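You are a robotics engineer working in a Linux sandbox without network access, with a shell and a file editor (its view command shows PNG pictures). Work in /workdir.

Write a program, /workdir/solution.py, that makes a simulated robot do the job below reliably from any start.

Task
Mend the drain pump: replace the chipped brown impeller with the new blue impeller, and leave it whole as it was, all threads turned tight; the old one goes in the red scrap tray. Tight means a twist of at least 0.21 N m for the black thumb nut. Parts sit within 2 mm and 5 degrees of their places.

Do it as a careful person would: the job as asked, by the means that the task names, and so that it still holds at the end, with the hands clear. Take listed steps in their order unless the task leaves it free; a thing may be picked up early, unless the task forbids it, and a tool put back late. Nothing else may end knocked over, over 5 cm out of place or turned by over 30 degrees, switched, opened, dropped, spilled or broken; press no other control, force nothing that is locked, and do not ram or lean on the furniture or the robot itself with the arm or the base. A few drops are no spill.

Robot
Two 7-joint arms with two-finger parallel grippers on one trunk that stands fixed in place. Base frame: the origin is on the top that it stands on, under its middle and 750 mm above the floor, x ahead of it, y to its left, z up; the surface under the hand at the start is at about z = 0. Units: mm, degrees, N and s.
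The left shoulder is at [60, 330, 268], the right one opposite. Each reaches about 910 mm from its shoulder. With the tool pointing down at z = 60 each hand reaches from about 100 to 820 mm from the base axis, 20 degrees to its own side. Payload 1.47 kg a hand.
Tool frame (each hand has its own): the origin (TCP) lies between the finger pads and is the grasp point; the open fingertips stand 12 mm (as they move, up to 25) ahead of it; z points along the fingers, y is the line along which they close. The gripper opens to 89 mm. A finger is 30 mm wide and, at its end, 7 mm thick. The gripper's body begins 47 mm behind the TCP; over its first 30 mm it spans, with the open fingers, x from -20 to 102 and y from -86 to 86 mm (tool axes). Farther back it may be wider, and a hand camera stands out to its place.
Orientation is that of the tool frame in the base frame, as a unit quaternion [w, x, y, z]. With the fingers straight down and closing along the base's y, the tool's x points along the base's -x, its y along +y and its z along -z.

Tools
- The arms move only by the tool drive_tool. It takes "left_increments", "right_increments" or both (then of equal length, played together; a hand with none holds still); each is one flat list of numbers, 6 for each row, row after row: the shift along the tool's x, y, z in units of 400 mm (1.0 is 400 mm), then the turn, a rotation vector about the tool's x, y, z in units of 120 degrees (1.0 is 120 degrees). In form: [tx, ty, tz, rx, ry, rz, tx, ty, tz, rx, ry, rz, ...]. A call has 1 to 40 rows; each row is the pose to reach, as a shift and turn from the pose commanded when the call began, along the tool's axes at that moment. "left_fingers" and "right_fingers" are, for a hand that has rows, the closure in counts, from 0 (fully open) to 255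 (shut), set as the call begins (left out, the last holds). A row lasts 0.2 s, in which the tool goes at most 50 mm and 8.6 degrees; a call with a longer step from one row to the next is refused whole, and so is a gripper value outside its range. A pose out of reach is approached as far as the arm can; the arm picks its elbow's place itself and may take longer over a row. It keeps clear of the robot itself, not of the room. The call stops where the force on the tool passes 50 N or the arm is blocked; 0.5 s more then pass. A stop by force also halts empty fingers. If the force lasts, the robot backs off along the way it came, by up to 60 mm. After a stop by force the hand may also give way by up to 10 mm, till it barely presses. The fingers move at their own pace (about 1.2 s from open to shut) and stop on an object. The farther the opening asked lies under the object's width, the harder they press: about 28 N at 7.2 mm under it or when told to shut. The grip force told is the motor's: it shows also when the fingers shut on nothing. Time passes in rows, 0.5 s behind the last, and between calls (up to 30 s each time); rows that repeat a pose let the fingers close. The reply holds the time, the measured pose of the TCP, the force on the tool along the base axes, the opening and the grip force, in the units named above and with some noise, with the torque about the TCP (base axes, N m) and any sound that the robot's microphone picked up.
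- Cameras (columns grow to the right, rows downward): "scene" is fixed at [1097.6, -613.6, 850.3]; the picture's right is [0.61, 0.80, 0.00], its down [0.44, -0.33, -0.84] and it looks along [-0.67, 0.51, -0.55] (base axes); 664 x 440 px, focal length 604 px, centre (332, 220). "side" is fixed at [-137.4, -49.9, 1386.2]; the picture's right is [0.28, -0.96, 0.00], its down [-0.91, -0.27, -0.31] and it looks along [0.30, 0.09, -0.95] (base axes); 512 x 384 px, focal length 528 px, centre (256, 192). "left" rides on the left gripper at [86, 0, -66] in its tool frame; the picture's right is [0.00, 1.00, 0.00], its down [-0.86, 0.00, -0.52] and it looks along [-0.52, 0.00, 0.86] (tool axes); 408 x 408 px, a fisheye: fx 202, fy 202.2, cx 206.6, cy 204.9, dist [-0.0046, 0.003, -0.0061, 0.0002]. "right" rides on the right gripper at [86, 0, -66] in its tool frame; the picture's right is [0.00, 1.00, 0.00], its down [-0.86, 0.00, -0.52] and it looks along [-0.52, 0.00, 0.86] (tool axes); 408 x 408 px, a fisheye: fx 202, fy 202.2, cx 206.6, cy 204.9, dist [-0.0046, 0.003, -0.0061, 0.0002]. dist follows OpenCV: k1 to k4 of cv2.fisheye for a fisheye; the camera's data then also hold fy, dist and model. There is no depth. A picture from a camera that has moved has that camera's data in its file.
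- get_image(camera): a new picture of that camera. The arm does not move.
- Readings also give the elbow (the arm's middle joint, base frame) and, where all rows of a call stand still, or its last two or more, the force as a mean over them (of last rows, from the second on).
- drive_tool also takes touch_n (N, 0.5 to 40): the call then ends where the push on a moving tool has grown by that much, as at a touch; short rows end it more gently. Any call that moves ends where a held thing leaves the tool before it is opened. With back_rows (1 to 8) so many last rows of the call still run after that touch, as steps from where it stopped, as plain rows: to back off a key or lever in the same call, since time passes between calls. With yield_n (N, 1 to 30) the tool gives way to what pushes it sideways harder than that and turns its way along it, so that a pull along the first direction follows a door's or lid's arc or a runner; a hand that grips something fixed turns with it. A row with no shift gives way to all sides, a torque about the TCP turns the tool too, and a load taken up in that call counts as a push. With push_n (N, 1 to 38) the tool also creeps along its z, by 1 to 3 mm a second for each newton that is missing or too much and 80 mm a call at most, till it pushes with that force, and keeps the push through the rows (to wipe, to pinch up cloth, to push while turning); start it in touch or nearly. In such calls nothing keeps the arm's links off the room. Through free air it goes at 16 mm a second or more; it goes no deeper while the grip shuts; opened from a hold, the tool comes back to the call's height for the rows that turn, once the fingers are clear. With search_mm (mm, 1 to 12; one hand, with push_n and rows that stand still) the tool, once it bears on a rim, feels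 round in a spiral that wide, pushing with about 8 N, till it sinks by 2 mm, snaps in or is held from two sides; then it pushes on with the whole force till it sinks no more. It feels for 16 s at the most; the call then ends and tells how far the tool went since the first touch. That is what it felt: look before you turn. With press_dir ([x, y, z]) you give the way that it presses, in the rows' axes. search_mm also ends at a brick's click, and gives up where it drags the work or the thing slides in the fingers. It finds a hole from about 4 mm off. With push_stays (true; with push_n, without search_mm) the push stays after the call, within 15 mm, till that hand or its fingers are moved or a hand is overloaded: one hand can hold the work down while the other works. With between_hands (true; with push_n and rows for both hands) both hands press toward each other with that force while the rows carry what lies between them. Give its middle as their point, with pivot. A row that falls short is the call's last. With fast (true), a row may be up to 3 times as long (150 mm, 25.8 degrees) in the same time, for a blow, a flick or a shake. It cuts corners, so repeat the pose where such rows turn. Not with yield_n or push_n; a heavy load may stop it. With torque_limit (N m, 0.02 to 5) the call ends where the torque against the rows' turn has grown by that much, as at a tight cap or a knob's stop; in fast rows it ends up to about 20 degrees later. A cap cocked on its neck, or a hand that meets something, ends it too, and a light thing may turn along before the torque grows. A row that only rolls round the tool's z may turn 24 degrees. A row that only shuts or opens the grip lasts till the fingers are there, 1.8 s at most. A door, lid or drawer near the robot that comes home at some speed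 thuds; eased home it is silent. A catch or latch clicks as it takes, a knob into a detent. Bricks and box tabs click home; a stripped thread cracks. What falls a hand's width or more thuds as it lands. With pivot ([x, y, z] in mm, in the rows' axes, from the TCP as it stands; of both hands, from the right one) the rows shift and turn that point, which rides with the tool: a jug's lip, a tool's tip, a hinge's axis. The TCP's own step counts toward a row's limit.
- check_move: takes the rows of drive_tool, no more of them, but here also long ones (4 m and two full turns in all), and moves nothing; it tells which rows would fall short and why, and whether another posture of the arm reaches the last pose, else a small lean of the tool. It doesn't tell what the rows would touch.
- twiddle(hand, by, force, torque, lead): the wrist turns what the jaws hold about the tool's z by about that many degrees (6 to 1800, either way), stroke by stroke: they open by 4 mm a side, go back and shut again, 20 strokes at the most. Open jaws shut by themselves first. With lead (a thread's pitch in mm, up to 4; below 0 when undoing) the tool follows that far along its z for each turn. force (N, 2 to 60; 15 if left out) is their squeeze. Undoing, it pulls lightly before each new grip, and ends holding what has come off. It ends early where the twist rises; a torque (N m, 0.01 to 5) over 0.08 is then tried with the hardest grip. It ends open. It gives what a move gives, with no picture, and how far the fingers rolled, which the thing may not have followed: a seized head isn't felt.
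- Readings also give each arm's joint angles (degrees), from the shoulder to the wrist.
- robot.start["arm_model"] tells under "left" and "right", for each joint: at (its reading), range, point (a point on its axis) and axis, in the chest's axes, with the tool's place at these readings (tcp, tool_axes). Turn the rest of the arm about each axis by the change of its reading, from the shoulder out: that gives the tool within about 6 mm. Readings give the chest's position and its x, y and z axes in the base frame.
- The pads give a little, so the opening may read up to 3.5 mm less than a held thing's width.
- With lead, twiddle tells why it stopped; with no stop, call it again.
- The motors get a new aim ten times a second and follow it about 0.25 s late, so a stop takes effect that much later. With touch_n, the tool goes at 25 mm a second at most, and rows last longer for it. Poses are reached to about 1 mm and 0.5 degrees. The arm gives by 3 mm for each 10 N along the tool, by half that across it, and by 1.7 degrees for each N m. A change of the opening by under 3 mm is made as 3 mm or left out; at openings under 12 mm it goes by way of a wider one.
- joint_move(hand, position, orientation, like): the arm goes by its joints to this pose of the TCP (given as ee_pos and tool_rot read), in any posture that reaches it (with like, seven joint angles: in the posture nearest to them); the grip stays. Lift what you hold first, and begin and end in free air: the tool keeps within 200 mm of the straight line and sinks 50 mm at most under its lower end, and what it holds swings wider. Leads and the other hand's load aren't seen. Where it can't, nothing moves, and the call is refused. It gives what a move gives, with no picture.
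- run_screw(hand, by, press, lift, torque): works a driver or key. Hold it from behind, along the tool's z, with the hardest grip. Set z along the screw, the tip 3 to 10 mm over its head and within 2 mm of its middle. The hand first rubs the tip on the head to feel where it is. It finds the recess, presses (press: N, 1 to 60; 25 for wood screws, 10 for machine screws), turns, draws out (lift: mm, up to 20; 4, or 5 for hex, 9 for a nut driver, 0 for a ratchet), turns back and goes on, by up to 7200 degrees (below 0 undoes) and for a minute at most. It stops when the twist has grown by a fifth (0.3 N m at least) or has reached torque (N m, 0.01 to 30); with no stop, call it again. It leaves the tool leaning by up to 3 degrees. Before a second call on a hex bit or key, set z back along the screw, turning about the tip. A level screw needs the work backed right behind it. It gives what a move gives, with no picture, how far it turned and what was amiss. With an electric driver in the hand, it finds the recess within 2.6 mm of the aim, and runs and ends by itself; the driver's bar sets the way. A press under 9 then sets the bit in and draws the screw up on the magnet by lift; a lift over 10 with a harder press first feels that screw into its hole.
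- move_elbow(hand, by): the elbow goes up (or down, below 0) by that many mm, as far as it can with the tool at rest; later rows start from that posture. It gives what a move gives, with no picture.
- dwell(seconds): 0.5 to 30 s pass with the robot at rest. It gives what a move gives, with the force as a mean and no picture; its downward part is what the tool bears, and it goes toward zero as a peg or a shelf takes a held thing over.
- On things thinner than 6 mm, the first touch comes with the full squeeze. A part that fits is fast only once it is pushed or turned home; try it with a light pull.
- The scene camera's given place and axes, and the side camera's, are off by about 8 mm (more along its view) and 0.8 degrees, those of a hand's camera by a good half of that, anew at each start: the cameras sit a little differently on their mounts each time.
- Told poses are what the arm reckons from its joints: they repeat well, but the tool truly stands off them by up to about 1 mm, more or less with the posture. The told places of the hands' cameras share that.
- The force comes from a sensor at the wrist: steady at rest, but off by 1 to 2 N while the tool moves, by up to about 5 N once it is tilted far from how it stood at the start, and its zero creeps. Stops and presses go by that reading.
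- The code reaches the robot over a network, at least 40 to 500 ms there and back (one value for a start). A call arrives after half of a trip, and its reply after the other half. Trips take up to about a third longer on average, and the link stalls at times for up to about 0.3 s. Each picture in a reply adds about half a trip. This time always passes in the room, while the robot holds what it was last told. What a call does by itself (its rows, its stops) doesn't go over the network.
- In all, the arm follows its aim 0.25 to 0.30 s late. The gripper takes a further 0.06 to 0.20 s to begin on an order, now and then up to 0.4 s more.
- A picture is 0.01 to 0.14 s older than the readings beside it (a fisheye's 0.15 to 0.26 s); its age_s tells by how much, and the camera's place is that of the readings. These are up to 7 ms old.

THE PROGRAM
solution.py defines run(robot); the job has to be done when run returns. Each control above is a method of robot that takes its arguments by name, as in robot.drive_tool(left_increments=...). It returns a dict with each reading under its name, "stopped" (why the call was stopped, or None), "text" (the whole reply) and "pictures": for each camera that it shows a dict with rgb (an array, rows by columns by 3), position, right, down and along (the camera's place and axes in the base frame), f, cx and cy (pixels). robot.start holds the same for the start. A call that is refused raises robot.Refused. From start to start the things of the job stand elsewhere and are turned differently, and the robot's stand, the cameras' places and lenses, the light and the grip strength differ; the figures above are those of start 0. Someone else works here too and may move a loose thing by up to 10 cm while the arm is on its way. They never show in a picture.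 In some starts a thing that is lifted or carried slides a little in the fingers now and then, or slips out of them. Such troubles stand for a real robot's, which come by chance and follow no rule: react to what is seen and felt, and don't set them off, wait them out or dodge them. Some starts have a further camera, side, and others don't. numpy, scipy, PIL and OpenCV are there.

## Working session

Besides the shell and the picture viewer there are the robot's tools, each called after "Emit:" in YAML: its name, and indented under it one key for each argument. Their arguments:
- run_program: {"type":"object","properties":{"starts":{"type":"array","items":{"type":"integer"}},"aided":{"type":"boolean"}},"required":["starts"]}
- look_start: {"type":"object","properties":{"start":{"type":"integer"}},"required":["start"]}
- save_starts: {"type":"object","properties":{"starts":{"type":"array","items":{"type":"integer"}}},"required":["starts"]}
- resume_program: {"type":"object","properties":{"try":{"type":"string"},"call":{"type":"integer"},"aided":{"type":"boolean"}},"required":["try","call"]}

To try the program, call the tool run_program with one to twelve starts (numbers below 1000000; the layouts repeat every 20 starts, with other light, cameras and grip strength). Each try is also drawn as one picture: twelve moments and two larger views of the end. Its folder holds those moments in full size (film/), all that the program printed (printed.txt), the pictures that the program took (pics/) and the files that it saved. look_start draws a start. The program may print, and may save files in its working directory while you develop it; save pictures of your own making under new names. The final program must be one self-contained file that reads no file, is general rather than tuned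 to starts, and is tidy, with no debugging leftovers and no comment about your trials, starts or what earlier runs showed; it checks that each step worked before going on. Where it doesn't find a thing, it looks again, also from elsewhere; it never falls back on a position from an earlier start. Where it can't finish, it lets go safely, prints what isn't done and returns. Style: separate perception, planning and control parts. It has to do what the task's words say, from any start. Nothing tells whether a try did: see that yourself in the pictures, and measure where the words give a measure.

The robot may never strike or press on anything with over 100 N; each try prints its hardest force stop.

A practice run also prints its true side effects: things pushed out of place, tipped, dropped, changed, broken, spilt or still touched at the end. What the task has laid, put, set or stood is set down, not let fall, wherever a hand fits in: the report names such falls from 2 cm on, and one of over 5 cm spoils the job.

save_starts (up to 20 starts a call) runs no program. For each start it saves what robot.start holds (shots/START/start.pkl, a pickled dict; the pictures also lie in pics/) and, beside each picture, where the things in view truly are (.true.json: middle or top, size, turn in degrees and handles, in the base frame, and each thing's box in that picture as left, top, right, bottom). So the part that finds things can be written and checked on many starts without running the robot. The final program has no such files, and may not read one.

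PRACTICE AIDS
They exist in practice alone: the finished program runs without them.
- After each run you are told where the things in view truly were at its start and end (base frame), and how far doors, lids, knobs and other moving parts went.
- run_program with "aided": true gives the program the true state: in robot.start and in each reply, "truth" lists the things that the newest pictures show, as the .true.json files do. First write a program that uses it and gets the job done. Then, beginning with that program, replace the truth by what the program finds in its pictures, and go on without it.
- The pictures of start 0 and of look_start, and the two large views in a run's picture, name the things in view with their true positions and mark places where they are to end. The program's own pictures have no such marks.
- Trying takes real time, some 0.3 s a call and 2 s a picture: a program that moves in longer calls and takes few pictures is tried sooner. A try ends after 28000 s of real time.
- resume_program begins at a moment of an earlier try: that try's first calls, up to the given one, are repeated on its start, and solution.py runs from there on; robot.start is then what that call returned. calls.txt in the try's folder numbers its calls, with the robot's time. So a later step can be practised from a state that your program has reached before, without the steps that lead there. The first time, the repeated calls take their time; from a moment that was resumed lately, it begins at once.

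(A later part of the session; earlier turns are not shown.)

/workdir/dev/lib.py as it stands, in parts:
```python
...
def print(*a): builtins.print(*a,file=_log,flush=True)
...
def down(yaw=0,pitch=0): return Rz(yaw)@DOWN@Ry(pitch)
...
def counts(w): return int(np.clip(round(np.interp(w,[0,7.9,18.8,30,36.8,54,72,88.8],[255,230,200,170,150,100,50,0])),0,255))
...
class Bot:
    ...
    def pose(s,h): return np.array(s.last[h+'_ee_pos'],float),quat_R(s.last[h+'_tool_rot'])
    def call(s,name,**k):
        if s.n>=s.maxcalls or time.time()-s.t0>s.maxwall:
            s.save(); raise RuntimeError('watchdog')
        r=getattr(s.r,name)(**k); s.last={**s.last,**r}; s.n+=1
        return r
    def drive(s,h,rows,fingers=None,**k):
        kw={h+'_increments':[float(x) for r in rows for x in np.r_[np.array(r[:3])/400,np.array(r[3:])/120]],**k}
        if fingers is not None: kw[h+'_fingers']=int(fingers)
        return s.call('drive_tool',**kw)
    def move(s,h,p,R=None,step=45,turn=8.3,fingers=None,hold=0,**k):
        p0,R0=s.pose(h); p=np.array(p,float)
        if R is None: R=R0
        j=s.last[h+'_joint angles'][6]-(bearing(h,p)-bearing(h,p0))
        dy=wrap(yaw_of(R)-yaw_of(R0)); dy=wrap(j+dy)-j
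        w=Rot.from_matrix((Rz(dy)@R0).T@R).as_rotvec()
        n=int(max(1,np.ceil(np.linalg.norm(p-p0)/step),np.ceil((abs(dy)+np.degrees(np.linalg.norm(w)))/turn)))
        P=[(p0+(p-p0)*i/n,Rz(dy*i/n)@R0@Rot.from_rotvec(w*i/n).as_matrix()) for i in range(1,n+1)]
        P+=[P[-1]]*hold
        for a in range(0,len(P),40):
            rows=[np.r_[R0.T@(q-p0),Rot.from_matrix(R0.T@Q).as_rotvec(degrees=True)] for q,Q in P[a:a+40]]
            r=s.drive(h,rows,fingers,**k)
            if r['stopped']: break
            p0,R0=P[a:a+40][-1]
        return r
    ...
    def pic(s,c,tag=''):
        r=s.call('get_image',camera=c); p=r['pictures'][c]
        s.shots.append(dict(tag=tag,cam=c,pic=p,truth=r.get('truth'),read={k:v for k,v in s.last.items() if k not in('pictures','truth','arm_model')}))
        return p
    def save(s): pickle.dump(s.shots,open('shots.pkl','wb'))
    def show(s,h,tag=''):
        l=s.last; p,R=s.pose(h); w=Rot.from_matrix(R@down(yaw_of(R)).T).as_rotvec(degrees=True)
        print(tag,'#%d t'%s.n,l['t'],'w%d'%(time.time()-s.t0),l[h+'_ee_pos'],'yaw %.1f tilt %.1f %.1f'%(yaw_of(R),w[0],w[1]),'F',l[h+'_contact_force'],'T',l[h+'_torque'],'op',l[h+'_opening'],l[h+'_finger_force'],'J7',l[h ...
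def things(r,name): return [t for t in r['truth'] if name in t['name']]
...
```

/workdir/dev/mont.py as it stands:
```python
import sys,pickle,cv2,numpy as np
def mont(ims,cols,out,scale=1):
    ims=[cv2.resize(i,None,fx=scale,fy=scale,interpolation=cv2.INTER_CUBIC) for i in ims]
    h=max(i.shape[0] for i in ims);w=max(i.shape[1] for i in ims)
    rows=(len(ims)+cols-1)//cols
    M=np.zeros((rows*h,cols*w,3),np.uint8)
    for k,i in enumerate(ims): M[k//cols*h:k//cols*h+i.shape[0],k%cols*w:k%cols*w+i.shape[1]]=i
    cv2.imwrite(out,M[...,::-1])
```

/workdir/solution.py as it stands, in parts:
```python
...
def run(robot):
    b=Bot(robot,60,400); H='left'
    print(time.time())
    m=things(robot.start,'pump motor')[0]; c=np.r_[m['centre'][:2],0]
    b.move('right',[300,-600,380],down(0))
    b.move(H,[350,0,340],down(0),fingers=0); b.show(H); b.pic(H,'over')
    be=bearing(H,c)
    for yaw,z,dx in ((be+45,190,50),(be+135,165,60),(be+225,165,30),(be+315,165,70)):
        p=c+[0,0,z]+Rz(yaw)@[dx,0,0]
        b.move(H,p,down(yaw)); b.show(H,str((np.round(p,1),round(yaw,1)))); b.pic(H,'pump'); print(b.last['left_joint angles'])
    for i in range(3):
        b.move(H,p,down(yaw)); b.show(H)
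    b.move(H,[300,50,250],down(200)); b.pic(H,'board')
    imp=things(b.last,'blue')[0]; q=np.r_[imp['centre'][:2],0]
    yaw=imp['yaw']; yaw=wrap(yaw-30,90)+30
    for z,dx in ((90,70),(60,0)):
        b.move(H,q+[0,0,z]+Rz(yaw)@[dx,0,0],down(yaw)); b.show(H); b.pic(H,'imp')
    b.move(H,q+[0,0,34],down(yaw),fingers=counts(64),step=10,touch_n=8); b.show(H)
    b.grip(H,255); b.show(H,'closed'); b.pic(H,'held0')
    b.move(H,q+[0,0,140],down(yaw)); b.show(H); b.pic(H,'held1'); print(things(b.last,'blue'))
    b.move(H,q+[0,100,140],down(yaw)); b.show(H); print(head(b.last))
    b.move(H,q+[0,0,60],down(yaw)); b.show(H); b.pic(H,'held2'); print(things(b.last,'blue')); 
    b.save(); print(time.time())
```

```bash
cd /workdir; for d in $(ls -d runs/* | tail -4); do echo $d; cat $d/log.txt | cut -c1-230| sed "s/\.0\b//g"; done
```

```text
runs/005_start1
1798723721.406229
 #2 t 3.7 w3 [349.7, 0.1, 340.3] yaw -0.1 tilt -0 -0.1 F [-0.3, 0, 0.3] T [0, -0.03, -0.01] op 88.7 0.1 J7 -133.6 
(array([ 262. , -224.8,  190. ]), np.float64(-28.4)) #4 t 6.6 w6 [263.4, -224.9, 190.9] yaw -28.1 tilt 0 0 F [-0.2, 0, -0.1] T [0, -0.04, -0.01] op 88.7 0 J7 -128.9 
[45.9, 28, 30.2, 89.5, -15, 66.5, -128.9]
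(array([ 246.6, -148.2,  165. ]), np.float64(61.6)) #6 t 10.4 w9 [246.1, -148.7, 163.9] yaw 61.3 tilt 0.1 0.1 F [0, -0.2, -0.2] T [0.03, 0.01, -0.02] op 88.7 0.1 J7 -46.2 
[49.6, 12.9, 20.3, 112.8, -5.3, 55.2, -46.2]
(array([ 191.6, -186.7,  165. ]), np.float64(151.6)) #8 t 13.1 w12 [201, -179.5, 164.7] yaw 135.3 tilt 0 0 F [-0.2, 0, 0] T [0.02, -0.01, -0.02] op 88.7 0 J7 33.1 
[60.4, 15.2, 15.3, 109.1, -4.7, 56.3, 33.1]
(array([ 184.7, -262.6,  165. ]), np.float64(241.6)) #10 t 14.1 w14 [201.1, -179.5, 164.8] yaw 135.2 tilt 0 0 F [-0.1, 0, 0] T [0.02, 0, -0.02] op 88.7 0.1 J7 33 
[60.4, 15.2, 15.3, 109.1, -4.7, 56.3, 33]
 #12 t 15 w15 [201.1, -179.5, 164.8] yaw 135.2 tilt 0 0 F [-0.2, -0.1, 0] T [0.02, -0.01, -0.02] op 88.7 0.1 J7 33 
 #13 t 15.8 w16 [201.1, -179.5, 164.8] yaw 135.2 tilt 0 0 F [0, -0.1, 0] T [0.02, 0.01, -0.02] op 88.7 0 J7 33 
 #14 t 16.7 w17 [201.1, -179.5, 164.8] yaw 135.2 tilt 0 0 F [0, -0.1, 0] T [0.02, 0.01, -0.02] op 88.7 0.1 J7 33 
 #17 t 24.3 w24 [307.2, 99.8, 90.6] yaw 21.8 tilt 0.4 0.2 F [0.1, 0, -0.2] T [0.01, -0.01, 0] op 88.7 0.1 J7 -108.2 
 #19 t 25.5 w25 [241.6, 73.7, 60.1] yaw 22 tilt -0.2 -0.2 F [-0.1, -0.4, -0.4] T [0.05, 0, -0.01] op 88.7 0.1 J7 -97.9 
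 #21 t 27.2 w27 [242.8, 74.4, 33.9] yaw 21.9 tilt -0.3 -0.2 F [0, -0.4, -0.1] T [0.05, 0, -0.02] op 63.9 0 J7 -100.8 
closed #22 t 29.2 w30 [242.9, 74.6, 34.1] yaw 21.9 tilt 0 -0.2 F [0, -0.2, -0.3] T [0.02, 0, -0.01] op 45.6 27.3 J7 -100 
 #24 t 30.5 w32 [241.8, 75, 139.8] yaw 21.9 tilt 0 -0.1 F [0.2, -0.2, -0.5] T [0.02, 0.03, -0.01] op 45.6 27.2 J7 -94.5 
[{'name': 'new blue impeller', 'centre': [241, 74, 123], 'size': [46, 46, 19], 'yaw': 22, 'tilt': 0, 'foot_top_z': [114, 133]}]
 #26 t 31.9 w35 [241.8, 173.3, 139.8] yaw 22.3 tilt -0.3 0.3 F [-0.5, -0.8, -0.1] T [0.12, -0.07, -0.01] op 45.6 27.2 J7 -101.5 

 #27 t 33.1 w36 [242.4, 73.4, 59.4] yaw 21.9 tilt 0.3 0.2 F [0.2, 0.4, -0.6] T [-0.07, 0.03, -0.01] op 45.6 27 J7 -97.2 
[{'name': 'new blue impeller', 'centre': [241, 74, 42], 'size': [46, 46, 19], 'yaw': 22, 'tilt': 0, 'foot_top_z': [33, 52]}]
1798723758.7514079
runs/005_start17
1798723721.2661407
 #2 t 2.9 w2 [350.2, -0.4, 340] yaw 0.3 tilt 0 0 F [-0.2, 0.1, 0.1] T [-0.02, -0.02, -0.01] op 88.9 0.2 J7 -130.7 
(array([ 397.4, -177.7,  190. ]), np.float64(-14.7)) #4 t 5.5 w5 [396.1, -178.7, 189.8] yaw -15.1 tilt 0 0.1 F [-0.1, -0.3, 0.3] T [0.03, -0.03, -0.01] op 88.9 0.1 J7 -137.6 
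[54.4, 29.2, 2.9, 83.7, -1.5, 67.3, -137.6]
(array([ 364.2, -107. ,  165. ]), np.float64(75.3)) #6 t 9.1 w8 [364.4, -105.4, 165.4] yaw 75.5 tilt -0 -0.2 F [0.1, -0.1, 0.3] T [0.02, 0.02, 0] op 88.9 0.1 J7 -51.7 
[64.4, 15.2, -10.1, 108.6, 3.2, 56.3, -51.7]
(array([ 320. , -157.4,  165. ]), np.float64(165.3)) #8 t 12.7 w12 [319.3, -157.5, 164.5] yaw 165.1 tilt 0.3 -0 F [0.3, 0.2, 0.1] T [-0.02, 0.03, 0] op 88.9 0 J7 42 
[79.1, 20.2, -19.3, 102.7, 7.6, 58.7, 42]
(array([ 331.2, -232.7,  165. ]), np.float64(255.3)) #10 t 16.3 w15 [332.7, -232.9, 165.5] yaw -104.4 tilt -0.3 0 F [-0.2, 0.1, 0.1] T [-0.02, -0.03, -0.01] op 88.9 0.1 J7 127.7 
[87.8, 37.6, -33.1, 80.6, 21.3, 67.8, 127.7]
 #12 t 18 w16 [329.7, -232.6, 165.6] yaw -105.2 tilt 0 -0.3 F [0, 0, 0.4] T [0.01, 0.01, 0] op 88.9 0 J7 127.5 
 #13 t 19.1 w18 [331.4, -232.8, 164.2] yaw -104.7 tilt -0 0.4 F [-0.2, -0.2, 0] T [0.02, -0.03, 0] op 88.9 0 J7 127.5 
 #14 t 20.3 w18 [331.7, -232.3, 165.1] yaw -104.6 tilt 0 -0.3 F [-0.3, -0.1, 0.2] T [0.02, -0.04, 0] op 88.9 0.1 J7 127.9 
 #17 t 27.9 w25 [230.1, 136.6, 89.5] yaw 72 tilt 0 0 F [0, 0, 0.3] T [-0.01, 0.01, 0] op 88.9 0 J7 -21.4 
 #19 t 30.6 w28 [207.7, 70.4, 59.7] yaw 72.2 tilt -0.1 -0.3 F [-0.2, -0.1, 0.2] T [0.02, -0.02, 0] op 88.9 0 J7 -12.3 
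 #21 t 33.1 w30 [208, 70, 34.6] yaw 71.7 tilt -0.2 0 F [-0.6, 0, 0.3] T [0, -0.08, 0] op 64.1 0.1 J7 -13.2 
closed #22 t 35.3 w32 [208.5, 70.1, 34.9] yaw 71.8 tilt -0.2 0 F [-0.3, 0.2, 0.6] T [-0.03, -0.01, 0] op 49.3 26.8 J7 -13.3 
 #24 t 37.3 w35 [207.9, 70, 139.2] yaw 71.8 tilt 0 0 F [-0.2, -0.2, -0.2] T [0.02, -0.02, -0.01] op 49.3 27.5 J7 -14.8 
[{'name': 'new blue impeller', 'centre': [207, 70, 121], 'size': [46, 46, 19], 'yaw': 162, 'tilt': 19, 'foot_top_z': [103, 139]}]
 #26 t 39.3 w38 [207.6, 169.1, 140.3] yaw 72.3 tilt 0.1 0.1 F [-0.3, 0, 0.1] T [0, -0.04, -0.01] op 49.3 27.5 J7 -22.4 

 #27 t 40.8 w40 [208.5, 70.5, 60.1] yaw 72.3 tilt 0.2 0.1 F [0, 0.1, 0] T [0, 0.01, 0] op 49.3 27.2 J7 -11.2 
[{'name': 'new blue impeller', 'centre': [207, 71, 42], 'size': [46, 46, 19], 'yaw': 163, 'tilt': 19, 'foot_top_z': [24, 60]}]
1798723762.3941822
runs/005_start7
1798723721.496231
 #2 t 3.1 w2 [349.7, 0.2, 340] yaw 0.1 tilt 0 -0.2 F [0, -0.1, 0] T [0.02, 0.02, 0] op 88.9 0.1 J7 -133.2 
(array([ 221.6, -191.1,  190. ]), np.float64(-31.5)) #4 t 5.4 w5 [222.6, -189.4, 192.5] yaw -31.1 tilt 0.2 0.6 F [0.8, -0.1, 0.1] T [0.02, 0.1, -0.01] op 88.9 0 J7 -131.8 
[45.4, 18.3, 30.6, 102.3, -9.8, 62.4, -131.8]
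(array([ 210.3, -113.8,  165. ]), np.float64(58.5)) #6 t 8.7 w8 [209.9, -112.7, 164.9] yaw 58.7 tilt -0 -0.2 F [-0.2, 0.7, -0.1] T [-0.08, -0.02, 0.01] op 88.9 0.1 J7 -48.3 
[47.6, 4.1, 24.1, 123.4, -2.4, 52.8, -48.3]
(array([ 153.4, -149.3,  165. ]), np.float64(148.5)) #8 t 11.8 w11 [153.9, -150.3, 165.3] yaw 148.3 tilt 0.1 -0.1 F [0.3, 0, 0.3] T [0, 0.06, 0] op 88.9 0.1 J7 50.4 
[56.4, 8.3, 23.4, 118.4, -4.3, 54, 50.4]
(array([ 142.4, -224.7,  165. ]), np.float64(238.5)) #10 t 13.1 w13 [152.4, -159.1, 165.2] yaw 159.6 tilt 0.1 -0.1 F [0.2, 0, 0.2] T [-0.01, 0.04, 0] op 88.9 0.1 J7 62.4 
[57.6, 9.9, 22.8, 116.5, -4.8, 54.5, 62.4]
 #12 t 14.3 w14 [152.3, -159, 165.2] yaw 159.5 tilt -0 -0.1 F [0.2, 0.1, 0.2] T [-0.01, 0.05, 0] op 88.9 0 J7 62.3 
 #13 t 15.2 w15 [152.3, -159, 165.2] yaw 159.5 tilt -0 -0.1 F [0.3, -0.1, 0.3] T [0.01, 0.05, 0] op 88.9 0 J7 62.3 
 #14 t 16.1 w16 [152.3, -159, 165.2] yaw 159.5 tilt -0 -0.1 F [0.3, 0.1, 0.2] T [-0.01, 0.04, 0] op 88.9 0 J7 62.3 
 #17 t 22.2 w22 [225.2, 69.1, 89.6] yaw 69.2 tilt 0.3 -0.1 F [0.3, -0.1, 0.7] T [-0.01, 0.05, 0] op 88.9 0 J7 -49.5 
 #19 t 23.6 w24 [199.2, 4, 60.8] yaw 68.7 tilt -0.2 0 F [0.4, 0.2, 0.4] T [-0.04, 0.07, 0] op 88.9 0 J7 -44.3 
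 #21 t 25.6 w27 [200, 4.1, 44.3] yaw 68.7 tilt -1 0.2 F [0.2, -0.2, -0.1] T [0.03, 0.05, 0] op 63.8 0 J7 -45.6 stopped in row 3 (left hand): the force on the tool changed 
closed #22 t 27.5 w31 [199.4, 4.2, 44.7] yaw 69 tilt -0.4 0.2 F [-1.1, 1, 1.9] T [-0.26, -0.05, -0.12] op 0 22.9 J7 -44.9 
 #24 t 29.2 w34 [200.6, 3.6, 140.1] yaw 69.2 tilt 0.5 -0.3 F [0.5, -0.1, 0.4] T [0.02, 0.1, 0] op 0 22.7 J7 -42.8 
[{'name': 'new blue impeller', 'centre': [259, 23, 18], 'size': [46, 46, 19], 'yaw': 159, 'tilt': 0, 'foot_top_z': [8, 27]}]
 #26 t 30.8 w36 [199.1, 103.9, 139.1] yaw 69.1 tilt -0.1 0.1 F [0, 0.1, -0.1] T [-0.01, 0.01, 0] op 0 22.5 J7 -48.1 

 #27 t 32 w38 [199.6, 3.5, 60.9] yaw 69 tilt 0.4 0.2 F [0.3, 0.3, 0.2] T [-0.06, 0.06, 0] op 0 22.8 J7 -43.8 
[{'name': 'new blue impeller', 'centre': [259, 23, 18], 'size': [46, 46, 19], 'yaw': 159, 'tilt': 0, 'foot_top_z': [8, 27]}]
1798723760.2029004
runs/005_start8
1798723721.2773209
 #2 t 3.9 w3 [350, 0.5, 339.8] yaw -0.1 tilt -0 -0.1 F [0.1, -0.2, 0.1] T [0.03, 0.01, 0.01] op 88.7 0 J7 -133.2 
(array([ 203.9, -178.3,  190. ]), np.float64(-33)) #4 t 6.8 w6 [208.4, -173.6, 195.3] yaw -31.9 tilt -0 0.4 F [0, 0.1, 0.1] T [0, 0, 0.02] op 88.7 0.1 J7 -133.2 
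[47.1, 13.7, 28.7, 107.2, -7.2, 60.9, -133.2]
(array([ 194.7, -100.7,  165. ]), np.float64(57)) #6 t 10.3 w9 [195.2, -100.7, 165.4] yaw 57.2 tilt -0.2 -0.1 F [0.2, -0.3, 0.1] T [0.03, 0.03, 0] op 88.7 0.1 J7 -49.8 
[48.4, 0.8, 24.3, 127, -0.5, 52, -49.8]
(array([ 136.8, -134.6,  165. ]), np.float64(147)) #8 t 13.9 w12 [136, -134.1, 164.7] yaw 146.8 tilt 0.3 -0.1 F [0.2, 0, 0.2] T [0, 0.03, 0.01] op 88.7 0.1 J7 49.8 
[54.4, 5, 26.8, 122.5, -3, 53.4, 49.8]
(array([ 123.8, -209.7,  165. ]), np.float64(237)) #10 t 15.8 w15 [133.7, -150.8, 164.4] yaw 167 tilt 0.2 0.1 F [-0.2, 0, 0] T [-0.01, -0.03, 0.01] op 88.7 0 J7 71.6 
[56.2, 8.2, 26, 118.9, -4.4, 54, 71.6]
 #12 t 17.4 w17 [133.6, -150.7, 164.5] yaw 166.9 tilt 0.2 0.1 F [0, 0, 0.1] T [0.01, 0, 0] op 88.7 0 J7 71.5 
 #13 t 18.4 w18 [133.6, -150.7, 164.5] yaw 166.9 tilt 0.2 0.1 F [0, 0, 0] T [0.01, 0, 0] op 88.7 0.1 J7 71.5 
 #14 t 19.4 w19 [133.6, -150.7, 164.5] yaw 166.9 tilt 0.2 0.1 F [0, 0, 0.1] T [0.01, 0, 0.01] op 88.7 0 J7 71.5 
 #17 t 28.2 w27 [254.9, 88.4, 90.9] yaw 53.1 tilt -0.3 0.3 F [0.2, 0, 0.1] T [0.01, 0.03, 0] op 88.7 0.1 J7 -70.7 
 #19 t 29.9 w29 [212.4, 32.8, 59] yaw 53 tilt 0.4 -0.1 F [0.2, -0.3, 0.2] T [0.03, 0.03, 0.02] op 88.7 0.1 J7 -62.4 
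 #21 t 32.3 w32 [213, 33.7, 34.8] yaw 52.9 tilt -0.2 0.2 F [0.1, 0, 0] T [0.01, 0, 0] op 63.9 0 J7 -64.4 
closed #22 t 34.5 w34 [213, 33.5, 35] yaw 53 tilt -0.2 0.2 F [0.1, -0.1, 0.2] T [0.03, 0.02, 0] op 45.6 27.3 J7 -64.4 
 #24 t 36.4 w37 [212.7, 33.4, 139.1] yaw 53 tilt -0.1 -0.1 F [0.2, -0.2, -0.6] T [0.04, 0.03, 0.01] op 45.6 27.5 J7 -60.8 
[{'name': 'new blue impeller', 'centre': [213, 33, 122], 'size': [46, 46, 19], 'yaw': 54, 'tilt': 0, 'foot_top_z': [112, 132]}]
 #26 t 38.4 w40 [213.1, 132.9, 140.2] yaw 53 tilt -0.1 -0.1 F [0.2, -0.2, -0.4] T [0.04, 0.01, 0] op 45.6 27.5 J7 -66.6 

 #27 t 39.8 w42 [213.4, 32.7, 60.4] yaw 53 tilt -0.1 -0.1 F [0, -0.3, -0.3] T [0.04, 0.01, 0] op 45.6 27.1 J7 -62.5 
[{'name': 'new blue impeller', 'centre': [213, 32, 43], 'size': [46, 46, 19], 'yaw': 54, 'tilt': 0, 'foot_top_z': [33, 52]}]
1798723765.0681276
```

```bash
cd /workdir; cat > dev/e5.py <<'E'
def run(robot):
    b=Bot(robot,120,600); H='left'
    m=things(robot.start,'pump motor')[0]; c=np.r_[m['centre'][:2],0]
    nuts=[t['centre'] for t in things(robot.start,'nut')]
    nut=np.array(min(nuts,key=lambda n:np.hypot(n[0]-60,n[1]+330)))
    b.move(H,[330,0,300],down(0),fingers=counts(42))
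    b.move(H,[nut[0]+60,nut[1]+60,200],down(-30)); b.show(H); print(b.last['text'].split('\n')[-4:])
    for park in ([300,-600,380],[400,-760,420],[480,-700,480],[200,-850,450]):
        b.move('right',park,down(30)); b.show('right',park); print(b.last['right_joint angles'],b.last['right_elbow'])
        p0,R0=b.pose(H)
        tgt=np.r_[nut[:2],134]
        rows=[np.r_[R0.T@(tgt-p0),0,0,-a] for a in range(0,331,15)]
        r=b.call('check_move',left_increments=[float(x) for r in rows for x in np.r_[r[:3]/400,r[3:]/120]])
        print(list(r.keys()),r['text'][:700])
    b.pic('right','park'); b.pic('scene')
    b.move(H,[300,-100,220],down(90),hold=5)
    p0,R0=b.pose(H); acc=np.zeros(3)
    rng=np.random.default_rng(0)
    def rep(tag):
        p,R=b.pose(H); print(tag,'err',np.round(R0.T@(p-p0)-acc,1),np.round(Rot.from_matrix(R0.T@R).as_rotvec(degrees=True),2))
    for d,n,hold in (([30,0,0],1,0),([-30,0,0],1,0),([30,0,0],10,0),([-30,0,0],10,0),([30,0,0],1,5),([-30,0,0],1,5),([1,0,0],1,0),([1,0,0],1,0),([.3,0,0],1,0),([0,.3,0],1,0),([0,0,.3],1,0),([0,0,5],2,0),([0,0,5],2,0),([0,0,5],5,2),([0,0,-15],2,0),([.05,0,0],1,0),([0,0,0],3,0)):
        d=np.array(d,float); acc+=d
        b.drive(H,[np.r_[d*min(i,n)/n,0,0,0] for i in range(1,n+hold+1)]); rep((list(d.round(2).tolist()),n,hold))
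        b.call('dwell',seconds=0.5); rep('     dwell')
    b.save()
E
cat dev/lib.py dev/e5.py > solution.py; cd dev;  python3 -c "
from mont import *
S=pickle.load(open('../runs/005_start7/shots.pkl','rb'))
T=pickle.load(open('../runs/005_start17/shots.pkl','rb'))
U=pickle.load(open('../runs/005_start1/shots.pkl','rb'))
mont([S[i]['pic']['rgb'] for i in (0,5,6,7)]+[T[i]['pic']['rgb'] for i in (0,6,7,9)]+[U[i]['pic']['rgb'] for i in (0,6,7,9)],4,'../v/a.png',1.0)
for s in S: print(s['tag'],[t['centre'] for t in s['truth'] if 'blue' in t['name']],s['read']['left_ee_pos'])
"
```

```text
over [[200.0, 4.0, 18.0]] [349.7, 0.2, 340.0]
pump [[200.0, 4.0, 18.0]] [222.6, -189.4, 192.5]
pump [[200.0, 4.0, 18.0]] [209.9, -112.7, 164.9]
pump [[200.0, 4.0, 18.0]] [153.9, -150.3, 165.3]
pump [[200.0, 4.0, 18.0]] [152.4, -159.1, 165.2]
board [[200.0, 4.0, 18.0]] [299.6, 50.9, 249.8]
imp [[200.0, 4.0, 18.0]] [225.2, 69.1, 89.6]
imp [[259.0, 23.0, 18.0]] [199.2, 4.0, 60.8]
held0 [[259.0, 23.0, 18.0]] [199.4, 4.2, 44.7]
held1 [[259.0, 23.0, 18.0]] [200.6, 3.6, 140.1]
held2 [[259.0, 23.0, 18.0]] [199.6, 3.5, 60.9]
```

Emit:
run_program:
  starts: [8]
  aided: true

```text
start 8: the program ran to its end; ended at 65 s after 47 calls; force stops 0; side effects: none; picture: runs/006_start8/film.png
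truly, at the start (base frame, mm): pump motor middle [162.0, -151.0, 59.0], turned -141.0 degrees; new blue impeller middle [213.0, 33.0, 18.0], turned 53.0 degrees; pump cover middle [155.0, -139.0, 98.0], turned -141.0 degrees; black thumb nut middle [207.0, -115.0, 114.0], turned -141.0 degrees; black thumb nut middle [121.0, -184.0, 114.0], turned -141.0 degrees; chipped brown impeller middle [162.0, -151.0, 82.0], turned -141.0 degrees; scrap top [217.0, 294.0, 4.0], turned -87.0 degrees; drain pump leaflet middle [504.0, 97.0, 133.0], turned -88.0 degrees; bagged beige trousers middle [302.0, -523.0, 29.0], turned -103.0 degrees; open laundry bag middle [315.0, -527.0, 21.0]; folded sarong middle [303.0, -524.0, 9.0], turned -103.0 degrees; perfume bottle trigger middle [612.0, -188.0, 29.0], turned to -0.0 degrees (shut 0.0, open 16.0); pump parts board middle [235.0, 107.0, 4.0], turned -87.0 degrees; paper slip middle [574.0, -420.0, 1.0], its own corners [[566.0, -379.0, 0.0], [538.0, -443.0, 0.0], [582.0, -462.0, 0.0], [610.0, -398.0, 0.0]], 100% lying open; perfume spray bottle middle [579.0, -257.0, 29.0], turned 173.0 degrees; folded t-shirt middle [813.0, 172.0, 93.0], turned -87.0 degrees
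truly, at the end (base frame, mm): pump motor middle [162.0, -151.0, 59.0], turned -141.0 degrees; new blue impeller middle [213.0, 33.0, 18.0], turned 53.0 degrees; pump cover middle [155.0, -139.0, 98.0], turned -141.0 degrees; black thumb nut middle [207.0, -115.0, 114.0], turned -141.0 degrees; black thumb nut middle [121.0, -184.0, 114.0], turned -141.0 degrees; chipped brown impeller middle [162.0, -151.0, 82.0], turned -141.0 degrees; scrap top [217.0, 294.0, 4.0], turned -87.0 degrees; pump parts board middle [235.0, 107.0, 4.0], turned -87.0 degrees; drain pump leaflet middle [504.0, 97.0, 133.0], turned -88.0 degrees; bagged beige trousers middle [302.0, -523.0, 29.0], turned -103.0 degrees; open laundry bag middle [315.0, -527.0, 21.0]; perfume bottle trigger middle [612.0, -188.0, 29.0], turned to -0.0 degrees (shut 0.0, open 16.0); perfume spray bottle middle [579.0, -257.0, 29.0], turned 173.0 degrees; folded sarong middle [303.0, -524.0, 9.0], turned -103.0 degrees; paper slip middle [574.0, -420.0, 1.0], its own corners [[566.0, -379.0, 0.0], [538.0, -443.0, 0.0], [582.0, -462.0, 0.0], [610.0, -398.0, 0.0]], 100% lying open
truly, parts that move: perfume bottle trigger turns from 0 (shut) to 16 (open) degrees: -0 at the start, -0 to -0 on the way, -0 at the end
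```

```bash
cd /workdir; cat $(ls -d runs/* | tail -1)/log.txt | cut -c1-900
```

```text
 #2 t 3.5 w3 [180.6, -125.1, 199.7] yaw -30.0 tilt 0.1 0.1 F [0.1, -0.2, 0.0] T [0.01, 0.01, 0.01] op 42.2 0.1 J7 -133.8 
['right_elbow: [27.1, -221.0, 542.9]', "left joints allow a turn about the tool's z of: [40.0, -80.0]", 'chest position: [0.1, -0.1, 267.9]', 'chest axes: [[1.0, 0.0, 0.0], [0.0, 1.0, 0.0], [0.0, 0.0, 1.0]]']
[300, -600, 380] #3 t 5.8 w6 [362.8, -470.2, 386.1] yaw -47.5 tilt 0.1 -0.2 F [0.3, -0.2, 0.1] T [0.03, 0.03, 0.01] op 88.7 0.2 J7 175.3 
[-88.1, -40.4, 39.8, 114.7, 24.8, 97.8, 175.3] [88.1, -170.0, 517.2]
['stopped', 'text', 'left hand would fall short', 'truth', 'pictures'] left hand would fall short: row 1, 2, 3, 4, 5, 6, 7, 8, 9, 10, 11, 12, 13, 14, 15, 16, 17, 18, 19, 20, 21, 22, 23 (row 1: the arm would meet the other arm; short by 101.0 mm and 0.0 degrees; no clear posture reaches the last pose from here; it does with the tool turned by [-7.0, 13.0, 0.0] degrees about the base axes)
[400, -760, 420] #5 t 7.2 w9 [362.8, -470.3, 386.1] yaw -47.4 tilt 0.1 -0.0 F [0.2, -0.1, 0.0] T [0.02, 0.02, 0.01] op 88.7 0.0 J7 175.2 
[-88.0, -40.4, 39.7, 114.7, 24.8, 97.7, 175.2] [88.1, -170.0, 517.2]
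['stopped', 'text', 'left hand would fall short', 'truth', 'pictures'] left hand would fall short: row 1, 2, 3, 4, 5, 6, 7, 8, 9, 10, 11, 12, 13, 14, 15, 16, 17, 18, 19, 20, 21, 22, 23 (row 1: the arm would meet the other arm; short by 101.0 mm and 0.0 degrees; no clear posture reaches the last pose from here; it does with the tool turned by [-7.0, 13.0, 0.0] degrees about the base axes)
[480, -700, 480] #7 t 8.6 w12 [362.8, -470.3, 386.1] yaw -47.4 tilt 0.1 -0.0 F [0.4, 0.0, -0.1] T [0.0, 0.06, 0.01] op 88.7 0.0 J7 175.2 
[-88.0, -40.4, 39.7, 114.7, 24.8, 97.7, 175.2] [88.1, -170.0, 517.2]
['stopped', 'text', 'left hand would fall short', 'truth', 'pictures'] left hand would fall short: row 1, 2, 3, 4, 5, 6, 7, 8, 9, 10, 11, 12, 13, 14, 15, 16, 17, 18, 19, 20, 21, 22, 23 (row 1: the arm would meet the other arm; short by 101.0 mm and 0.0 degrees; no clear posture reaches the last pose from here; it does with the tool turned by [-7.0, 13.0, 0.0] degrees about the base axes)
[200, -850, 450] #9 t 9.9 w15 [362.8, -470.3, 386.1] yaw -47.4 tilt 0.1 -0.0 F [0.3, -0.1, 0.1] T [0.02, 0.03, 0.01] op 88.7 0.0 J7 175.2 
[-88.0, -40.4, 39.7, 114.7, 24.8, 97.7, 175.2] [88.1, -170.0, 517.2]
['stopped', 'text', 'left hand would fall short', 'truth', 'pictures'] left hand would fall short: row 1, 2, 3, 4, 5, 6, 7, 8, 9, 10, 11, 12, 13, 14, 15, 16, 17, 18, 19, 20, 21, 22, 23 (row 1: the arm would meet the other arm; short by 101.0 mm and 0.0 degrees; no clear posture reaches the last pose from here; it does with the tool turned by [-7.0, 13.0, 0.0] degrees about the base axes)
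([30.0, 0.0, 0.0], 1, 0) err [-0.  -0.1  0.1] [-0.08 -0.08 -0.  ]
     dwell err [-0.5 -0.1  0.5] [0. 0. 0.]
([-30.0, 0.0, 0.0], 1, 0) err [-0.1  0.2 -0.1] [0. 0. 0.]
     dwell err [ 0.1 -0.1 -0.5] [0. 0. 0.]
([30.0, 0.0, 0.0], 10, 0) err [ 0.3 -0.4  0.2] [-0.08 -0.08 -0.  ]
     dwell err [-0.  -0.6  0.1] [0. 0. 0.]
([-30.0, 0.0, 0.0], 10, 0) err [-0.1 -0.1 -0.3] [0. 0. 0.]
     dwell err [ 0.3  0.1 -0.3] [0. 0. 0.]
([30.0, 0.0, 0.0], 1, 5) err [ 0.2 -0.1  0.4] [-0.16 -0.16 -0.16]
     dwell err [ 0.2 -0.1  0.4] [-0.16 -0.16 -0.16]
([-30.0, 0.0, 0.0], 1, 5) err [ 0.2 -0.   0. ] [-0.16 -0.16 -0.16]
     dwell err [ 0.1 -0.   0. ] [-0.16 -0.16 -0.16]
([1.0, 0.0, 0.0], 1, 0) err [ 0.4  0.1 -0.1] [-0.16 -0.16 -0.16]
     dwell err [ 0.2 -0.  -0.1] [-0.16 -0.16 -0.16]
([1.0, 0.0, 0.0], 1, 0) err [0.4 0.3 0. ] [-0.16 -0.16 -0.16]
     dwell err [0.3 0.2 0. ] [-0.16 -0.16 -0.16]
([0.3, 0.0, 0.0], 1, 0) err [0.  0.2 0. ] [-0.16 -0.16 -0.16]
     dwell err [0.  0.2 0. ] [-0.16 -0.16 -0.16]
([0.0, 0.3, 0.0], 1, 0) err [ 0.  -0.1  0. ] [-0.16 -0.16 -0.16]
     dwell err [ 0.  -0.1  0. ] [-0.16 -0.16 -0.16]
([0.0, 0.0, 0.3], 1, 0) err [ 0.  -0.1 -0.3] [-0.16 -0.16 -0.16]
     dwell err [ 0.  -0.1 -0.3] [-0.16 -0.16 -0.16]
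([0.0, 0.0, 5.0], 2, 0) err [-0.1 -0.1  0. ] [-0.08 -0.24 -0.16]
     dwell err [ 0.1 -0.2 -0.4] [-0.08 -0.24 -0.16]
([0.0, 0.0, 5.0], 2, 0) err [ 0.2 -0.4  0.4] [-0.08 -0.24 -0.16]
     dwell err [ 0.2 -0.4  0.2] [-0.08 -0.24 -0.16]
([0.0, 0.0, 5.0], 5, 2) err [ 0.2 -0.4 -0.4] [-0.08 -0.24 -0.16]
     dwell err [ 0.2 -0.4 -0.5] [-0.08 -0.24 -0.16]
([0.0, 0.0, -15.0], 2, 0) err [ 0.2 -0.2 -0.8] [ 0.    0.   -0.16]
     dwell err [ 0.1 -0.  -0.3] [-0.16 -0.16 -0.16]
([0.05, 0.0, 0.0], 1, 0) err [ 0.1 -0.  -0.3] [-0.16 -0.16 -0.16]
     dwell err [ 0.1 -0.  -0.3] [-0.16 -0.16 -0.16]
([0.0, 0.0, 0.0], 3, 0) err [ 0.1 -0.  -0.3] [-0.16 -0.16 -0.16]
     dwell err [ 0.1 -0.  -0.3] [-0.16 -0.16 -0.16]
```

View /workdir/v/a.png

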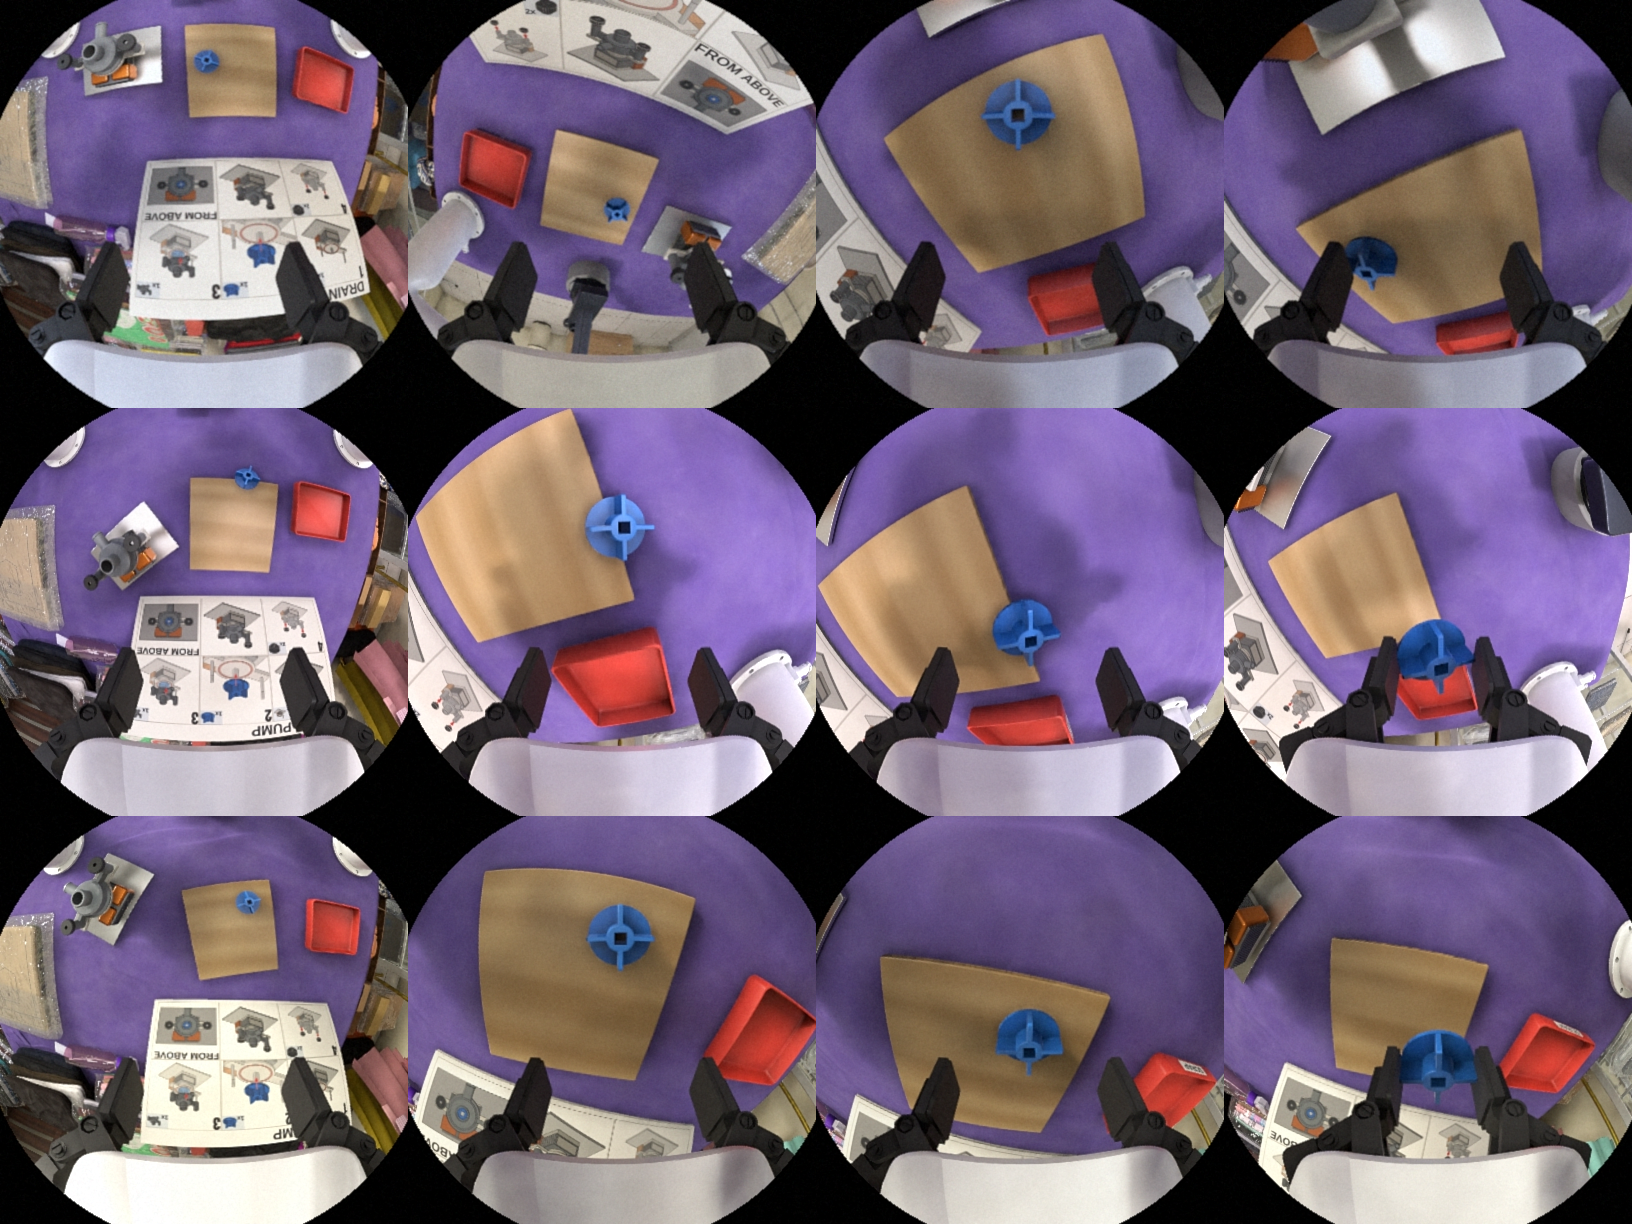

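```bash
cd /workdir; python3 - <<'E'
s=open('dev/lib.py').read()
s=s.replace("j=s.last[h+'_joint angles'][6]-(","j=(1 if h=='left' else -1)*s.last[h+'_joint angles'][6]-(")
open('dev/lib.py','w').write(s)
E
cat > dev/e5.py <<'E'
def run(robot):
    b=Bot(robot,120,600); H='left'
    nuts=[t['centre'] for t in things(robot.start,'nut')]
    nut=np.array(min(nuts,key=lambda n:np.hypot(n[0]-60,n[1]+330)))
    b.move(H,[330,0,300],down(0),fingers=counts(42))
    for park in ([300,-600,380],[400,-760,420],[480,-700,480],[250,-880,450],[100,-880,450]):
        b.move('right',park,down(60)); b.show('right',park); print(b.last['right_joint angles'],b.last['right_elbow'])
        b.move(H,[nut[0]+60,nut[1]+60,200],down(-40))
        p0,R0=b.pose(H)
        tgt=np.r_[nut[:2],134]
        rows=[np.r_[R0.T@(tgt-p0),0,0,-a] for a in range(0,301,15)]
        r=b.call('check_move',left_increments=[float(x) for r in rows for x in np.r_[r[:3]/400,r[3:]/120]])
        print(r['text'][:700])
        b.pic('right','park'); b.pic('scene')
    b.save()
E
cat dev/lib.py dev/e5.py > solution.py
```

```text
(no output)
```

Emit:
run_program:
  starts: [8,4]
  aided: true

```text
start 8: the program ran to its end; ended at 28 s after 26 calls; force stops 0; side effects: none; picture: runs/007_start8/film.png
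truly, at the start (base frame, mm): pump motor middle [162.0, -151.0, 59.0], turned -141.0 degrees; new blue impeller middle [213.0, 33.0, 18.0], turned 53.0 degrees; pump cover middle [155.0, -139.0, 98.0], turned -141.0 degrees; black thumb nut middle [207.0, -115.0, 114.0], turned -141.0 degrees; black thumb nut middle [121.0, -184.0, 114.0], turned -141.0 degrees; chipped brown impeller middle [162.0, -151.0, 82.0], turned -141.0 degrees; scrap top [217.0, 294.0, 4.0], turned -87.0 degrees; drain pump leaflet middle [504.0, 97.0, 133.0], turned -88.0 degrees; bagged beige trousers middle [302.0, -523.0, 29.0], turned -103.0 degrees; open laundry bag middle [315.0, -527.0, 21.0]; folded sarong middle [303.0, -524.0, 9.0], turned -103.0 degrees; perfume bottle trigger middle [612.0, -188.0, 29.0], turned to -0.0 degrees (shut 0.0, open 16.0); pump parts board middle [235.0, 107.0, 4.0], turned -87.0 degrees; paper slip middle [574.0, -420.0, 1.0], its own corners [[566.0, -379.0, 0.0], [538.0, -443.0, 0.0], [582.0, -462.0, 0.0], [610.0, -398.0, 0.0]], 100% lying open; perfume spray bottle middle [579.0, -257.0, 29.0], turned 173.0 degrees; folded t-shirt middle [813.0, 172.0, 93.0], turned -87.0 degrees
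truly, at the end (base frame, mm): pump motor middle [162.0, -151.0, 59.0], turned -141.0 degrees; new blue impeller middle [213.0, 33.0, 18.0], turned 53.0 degrees; pump cover middle [155.0, -139.0, 98.0], turned -141.0 degrees; black thumb nut middle [207.0, -115.0, 114.0], turned -141.0 degrees; black thumb nut middle [121.0, -184.0, 114.0], turned -141.0 degrees; chipped brown impeller middle [162.0, -151.0, 82.0], turned -141.0 degrees; scrap top [217.0, 294.0, 4.0], turned -87.0 degrees; pump parts board middle [235.0, 107.0, 4.0], turned -87.0 degrees; drain pump leaflet middle [504.0, 97.0, 133.0], turned -88.0 degrees; bagged beige trousers middle [302.0, -523.0, 29.0], turned -103.0 degrees
truly, parts that move: perfume bottle trigger turns from 0 (shut) to 16 (open) degrees: -0 at the start, -0 to -0 on the way, -0 at the end

start 4: the program ran to its end; ended at 19 s after 26 calls; force stops 0; side effects: none; picture: runs/007_start4/film.png
truly, at the start (base frame, mm): pump motor middle [225.0, -263.0, 59.0], turned -98.0 degrees; new blue impeller middle [189.0, -5.0, 18.0], turned 91.0 degrees; pump cover middle [212.0, -258.0, 98.0], turned -98.0 degrees; black thumb nut middle [232.0, -206.0, 114.0], turned -98.0 degrees; black thumb nut middle [218.0, -315.0, 114.0], turned -98.0 degrees; chipped brown impeller middle [225.0, -263.0, 82.0], turned -98.0 degrees; scrap top [261.0, 214.0, 4.0], turned -85.0 degrees; drain pump leaflet middle [552.0, 69.0, 133.0], turned -94.0 degrees; bagged beige trousers middle [352.0, -573.0, 29.0], turned -103.0 degrees; open laundry bag middle [365.0, -577.0, 21.0]; folded sarong middle [353.0, -574.0, 9.0], turned -103.0 degrees; pump parts board middle [279.0, 26.0, 4.0], turned -98.0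 degrees; perfume bottle trigger middle [662.0, -238.0, 29.0], turned to -0.0 degrees (shut 0.0, open 16.0); paper slip middle [624.0, -470.0, 1.0], its own corners [[616.0, -429.0, 0.0], [588.0, -493.0, 0.0], [632.0, -512.0, 0.0], [660.0, -448.0, 0.0]], 100% lying open; red scrap tray middle [261.0, 214.0, 15.0], turned -85.0 degrees
truly, at the end (base frame, mm): pump motor middle [225.0, -263.0, 59.0], turned -98.0 degrees; new blue impeller middle [189.0, -5.0, 18.0], turned 91.0 degrees; pump cover middle [212.0, -258.0, 98.0], turned -98.0 degrees; black thumb nut middle [232.0, -206.0, 114.0], turned -98.0 degrees; black thumb nut middle [218.0, -315.0, 114.0], turned -98.0 degrees; chipped brown impeller middle [225.0, -263.0, 82.0], turned -98.0 degrees; scrap top [261.0, 214.0, 4.0], turned -85.0 degrees; pump parts board middle [279.0, 26.0, 4.0], turned -98.0 degrees; bagged beige trousers middle [352.0, -573.0, 29.0], turned -103.0 degrees; open laundry bag middle [365.0, -577.0, 21.0]; folded sarong middle [353.0, -574.0, 9.0], turned -103.0 degrees; perfume spray bottle middle [629.0, -307.0, 29.0], turned 173.0 degrees; perfume bottle trigger middle [662.0, -238.0, 29.0], turned to -0.0 degrees (shut 0.0, open 16.0); drain pump leaflet middle [552.0, 69.0, 133.0], turned -94.0 degrees
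truly, parts that move: perfume bottle trigger turns from 0 (shut) to 16 (open) degrees: -0 at the start, -0 to -0 on the way, -0 at the end
```

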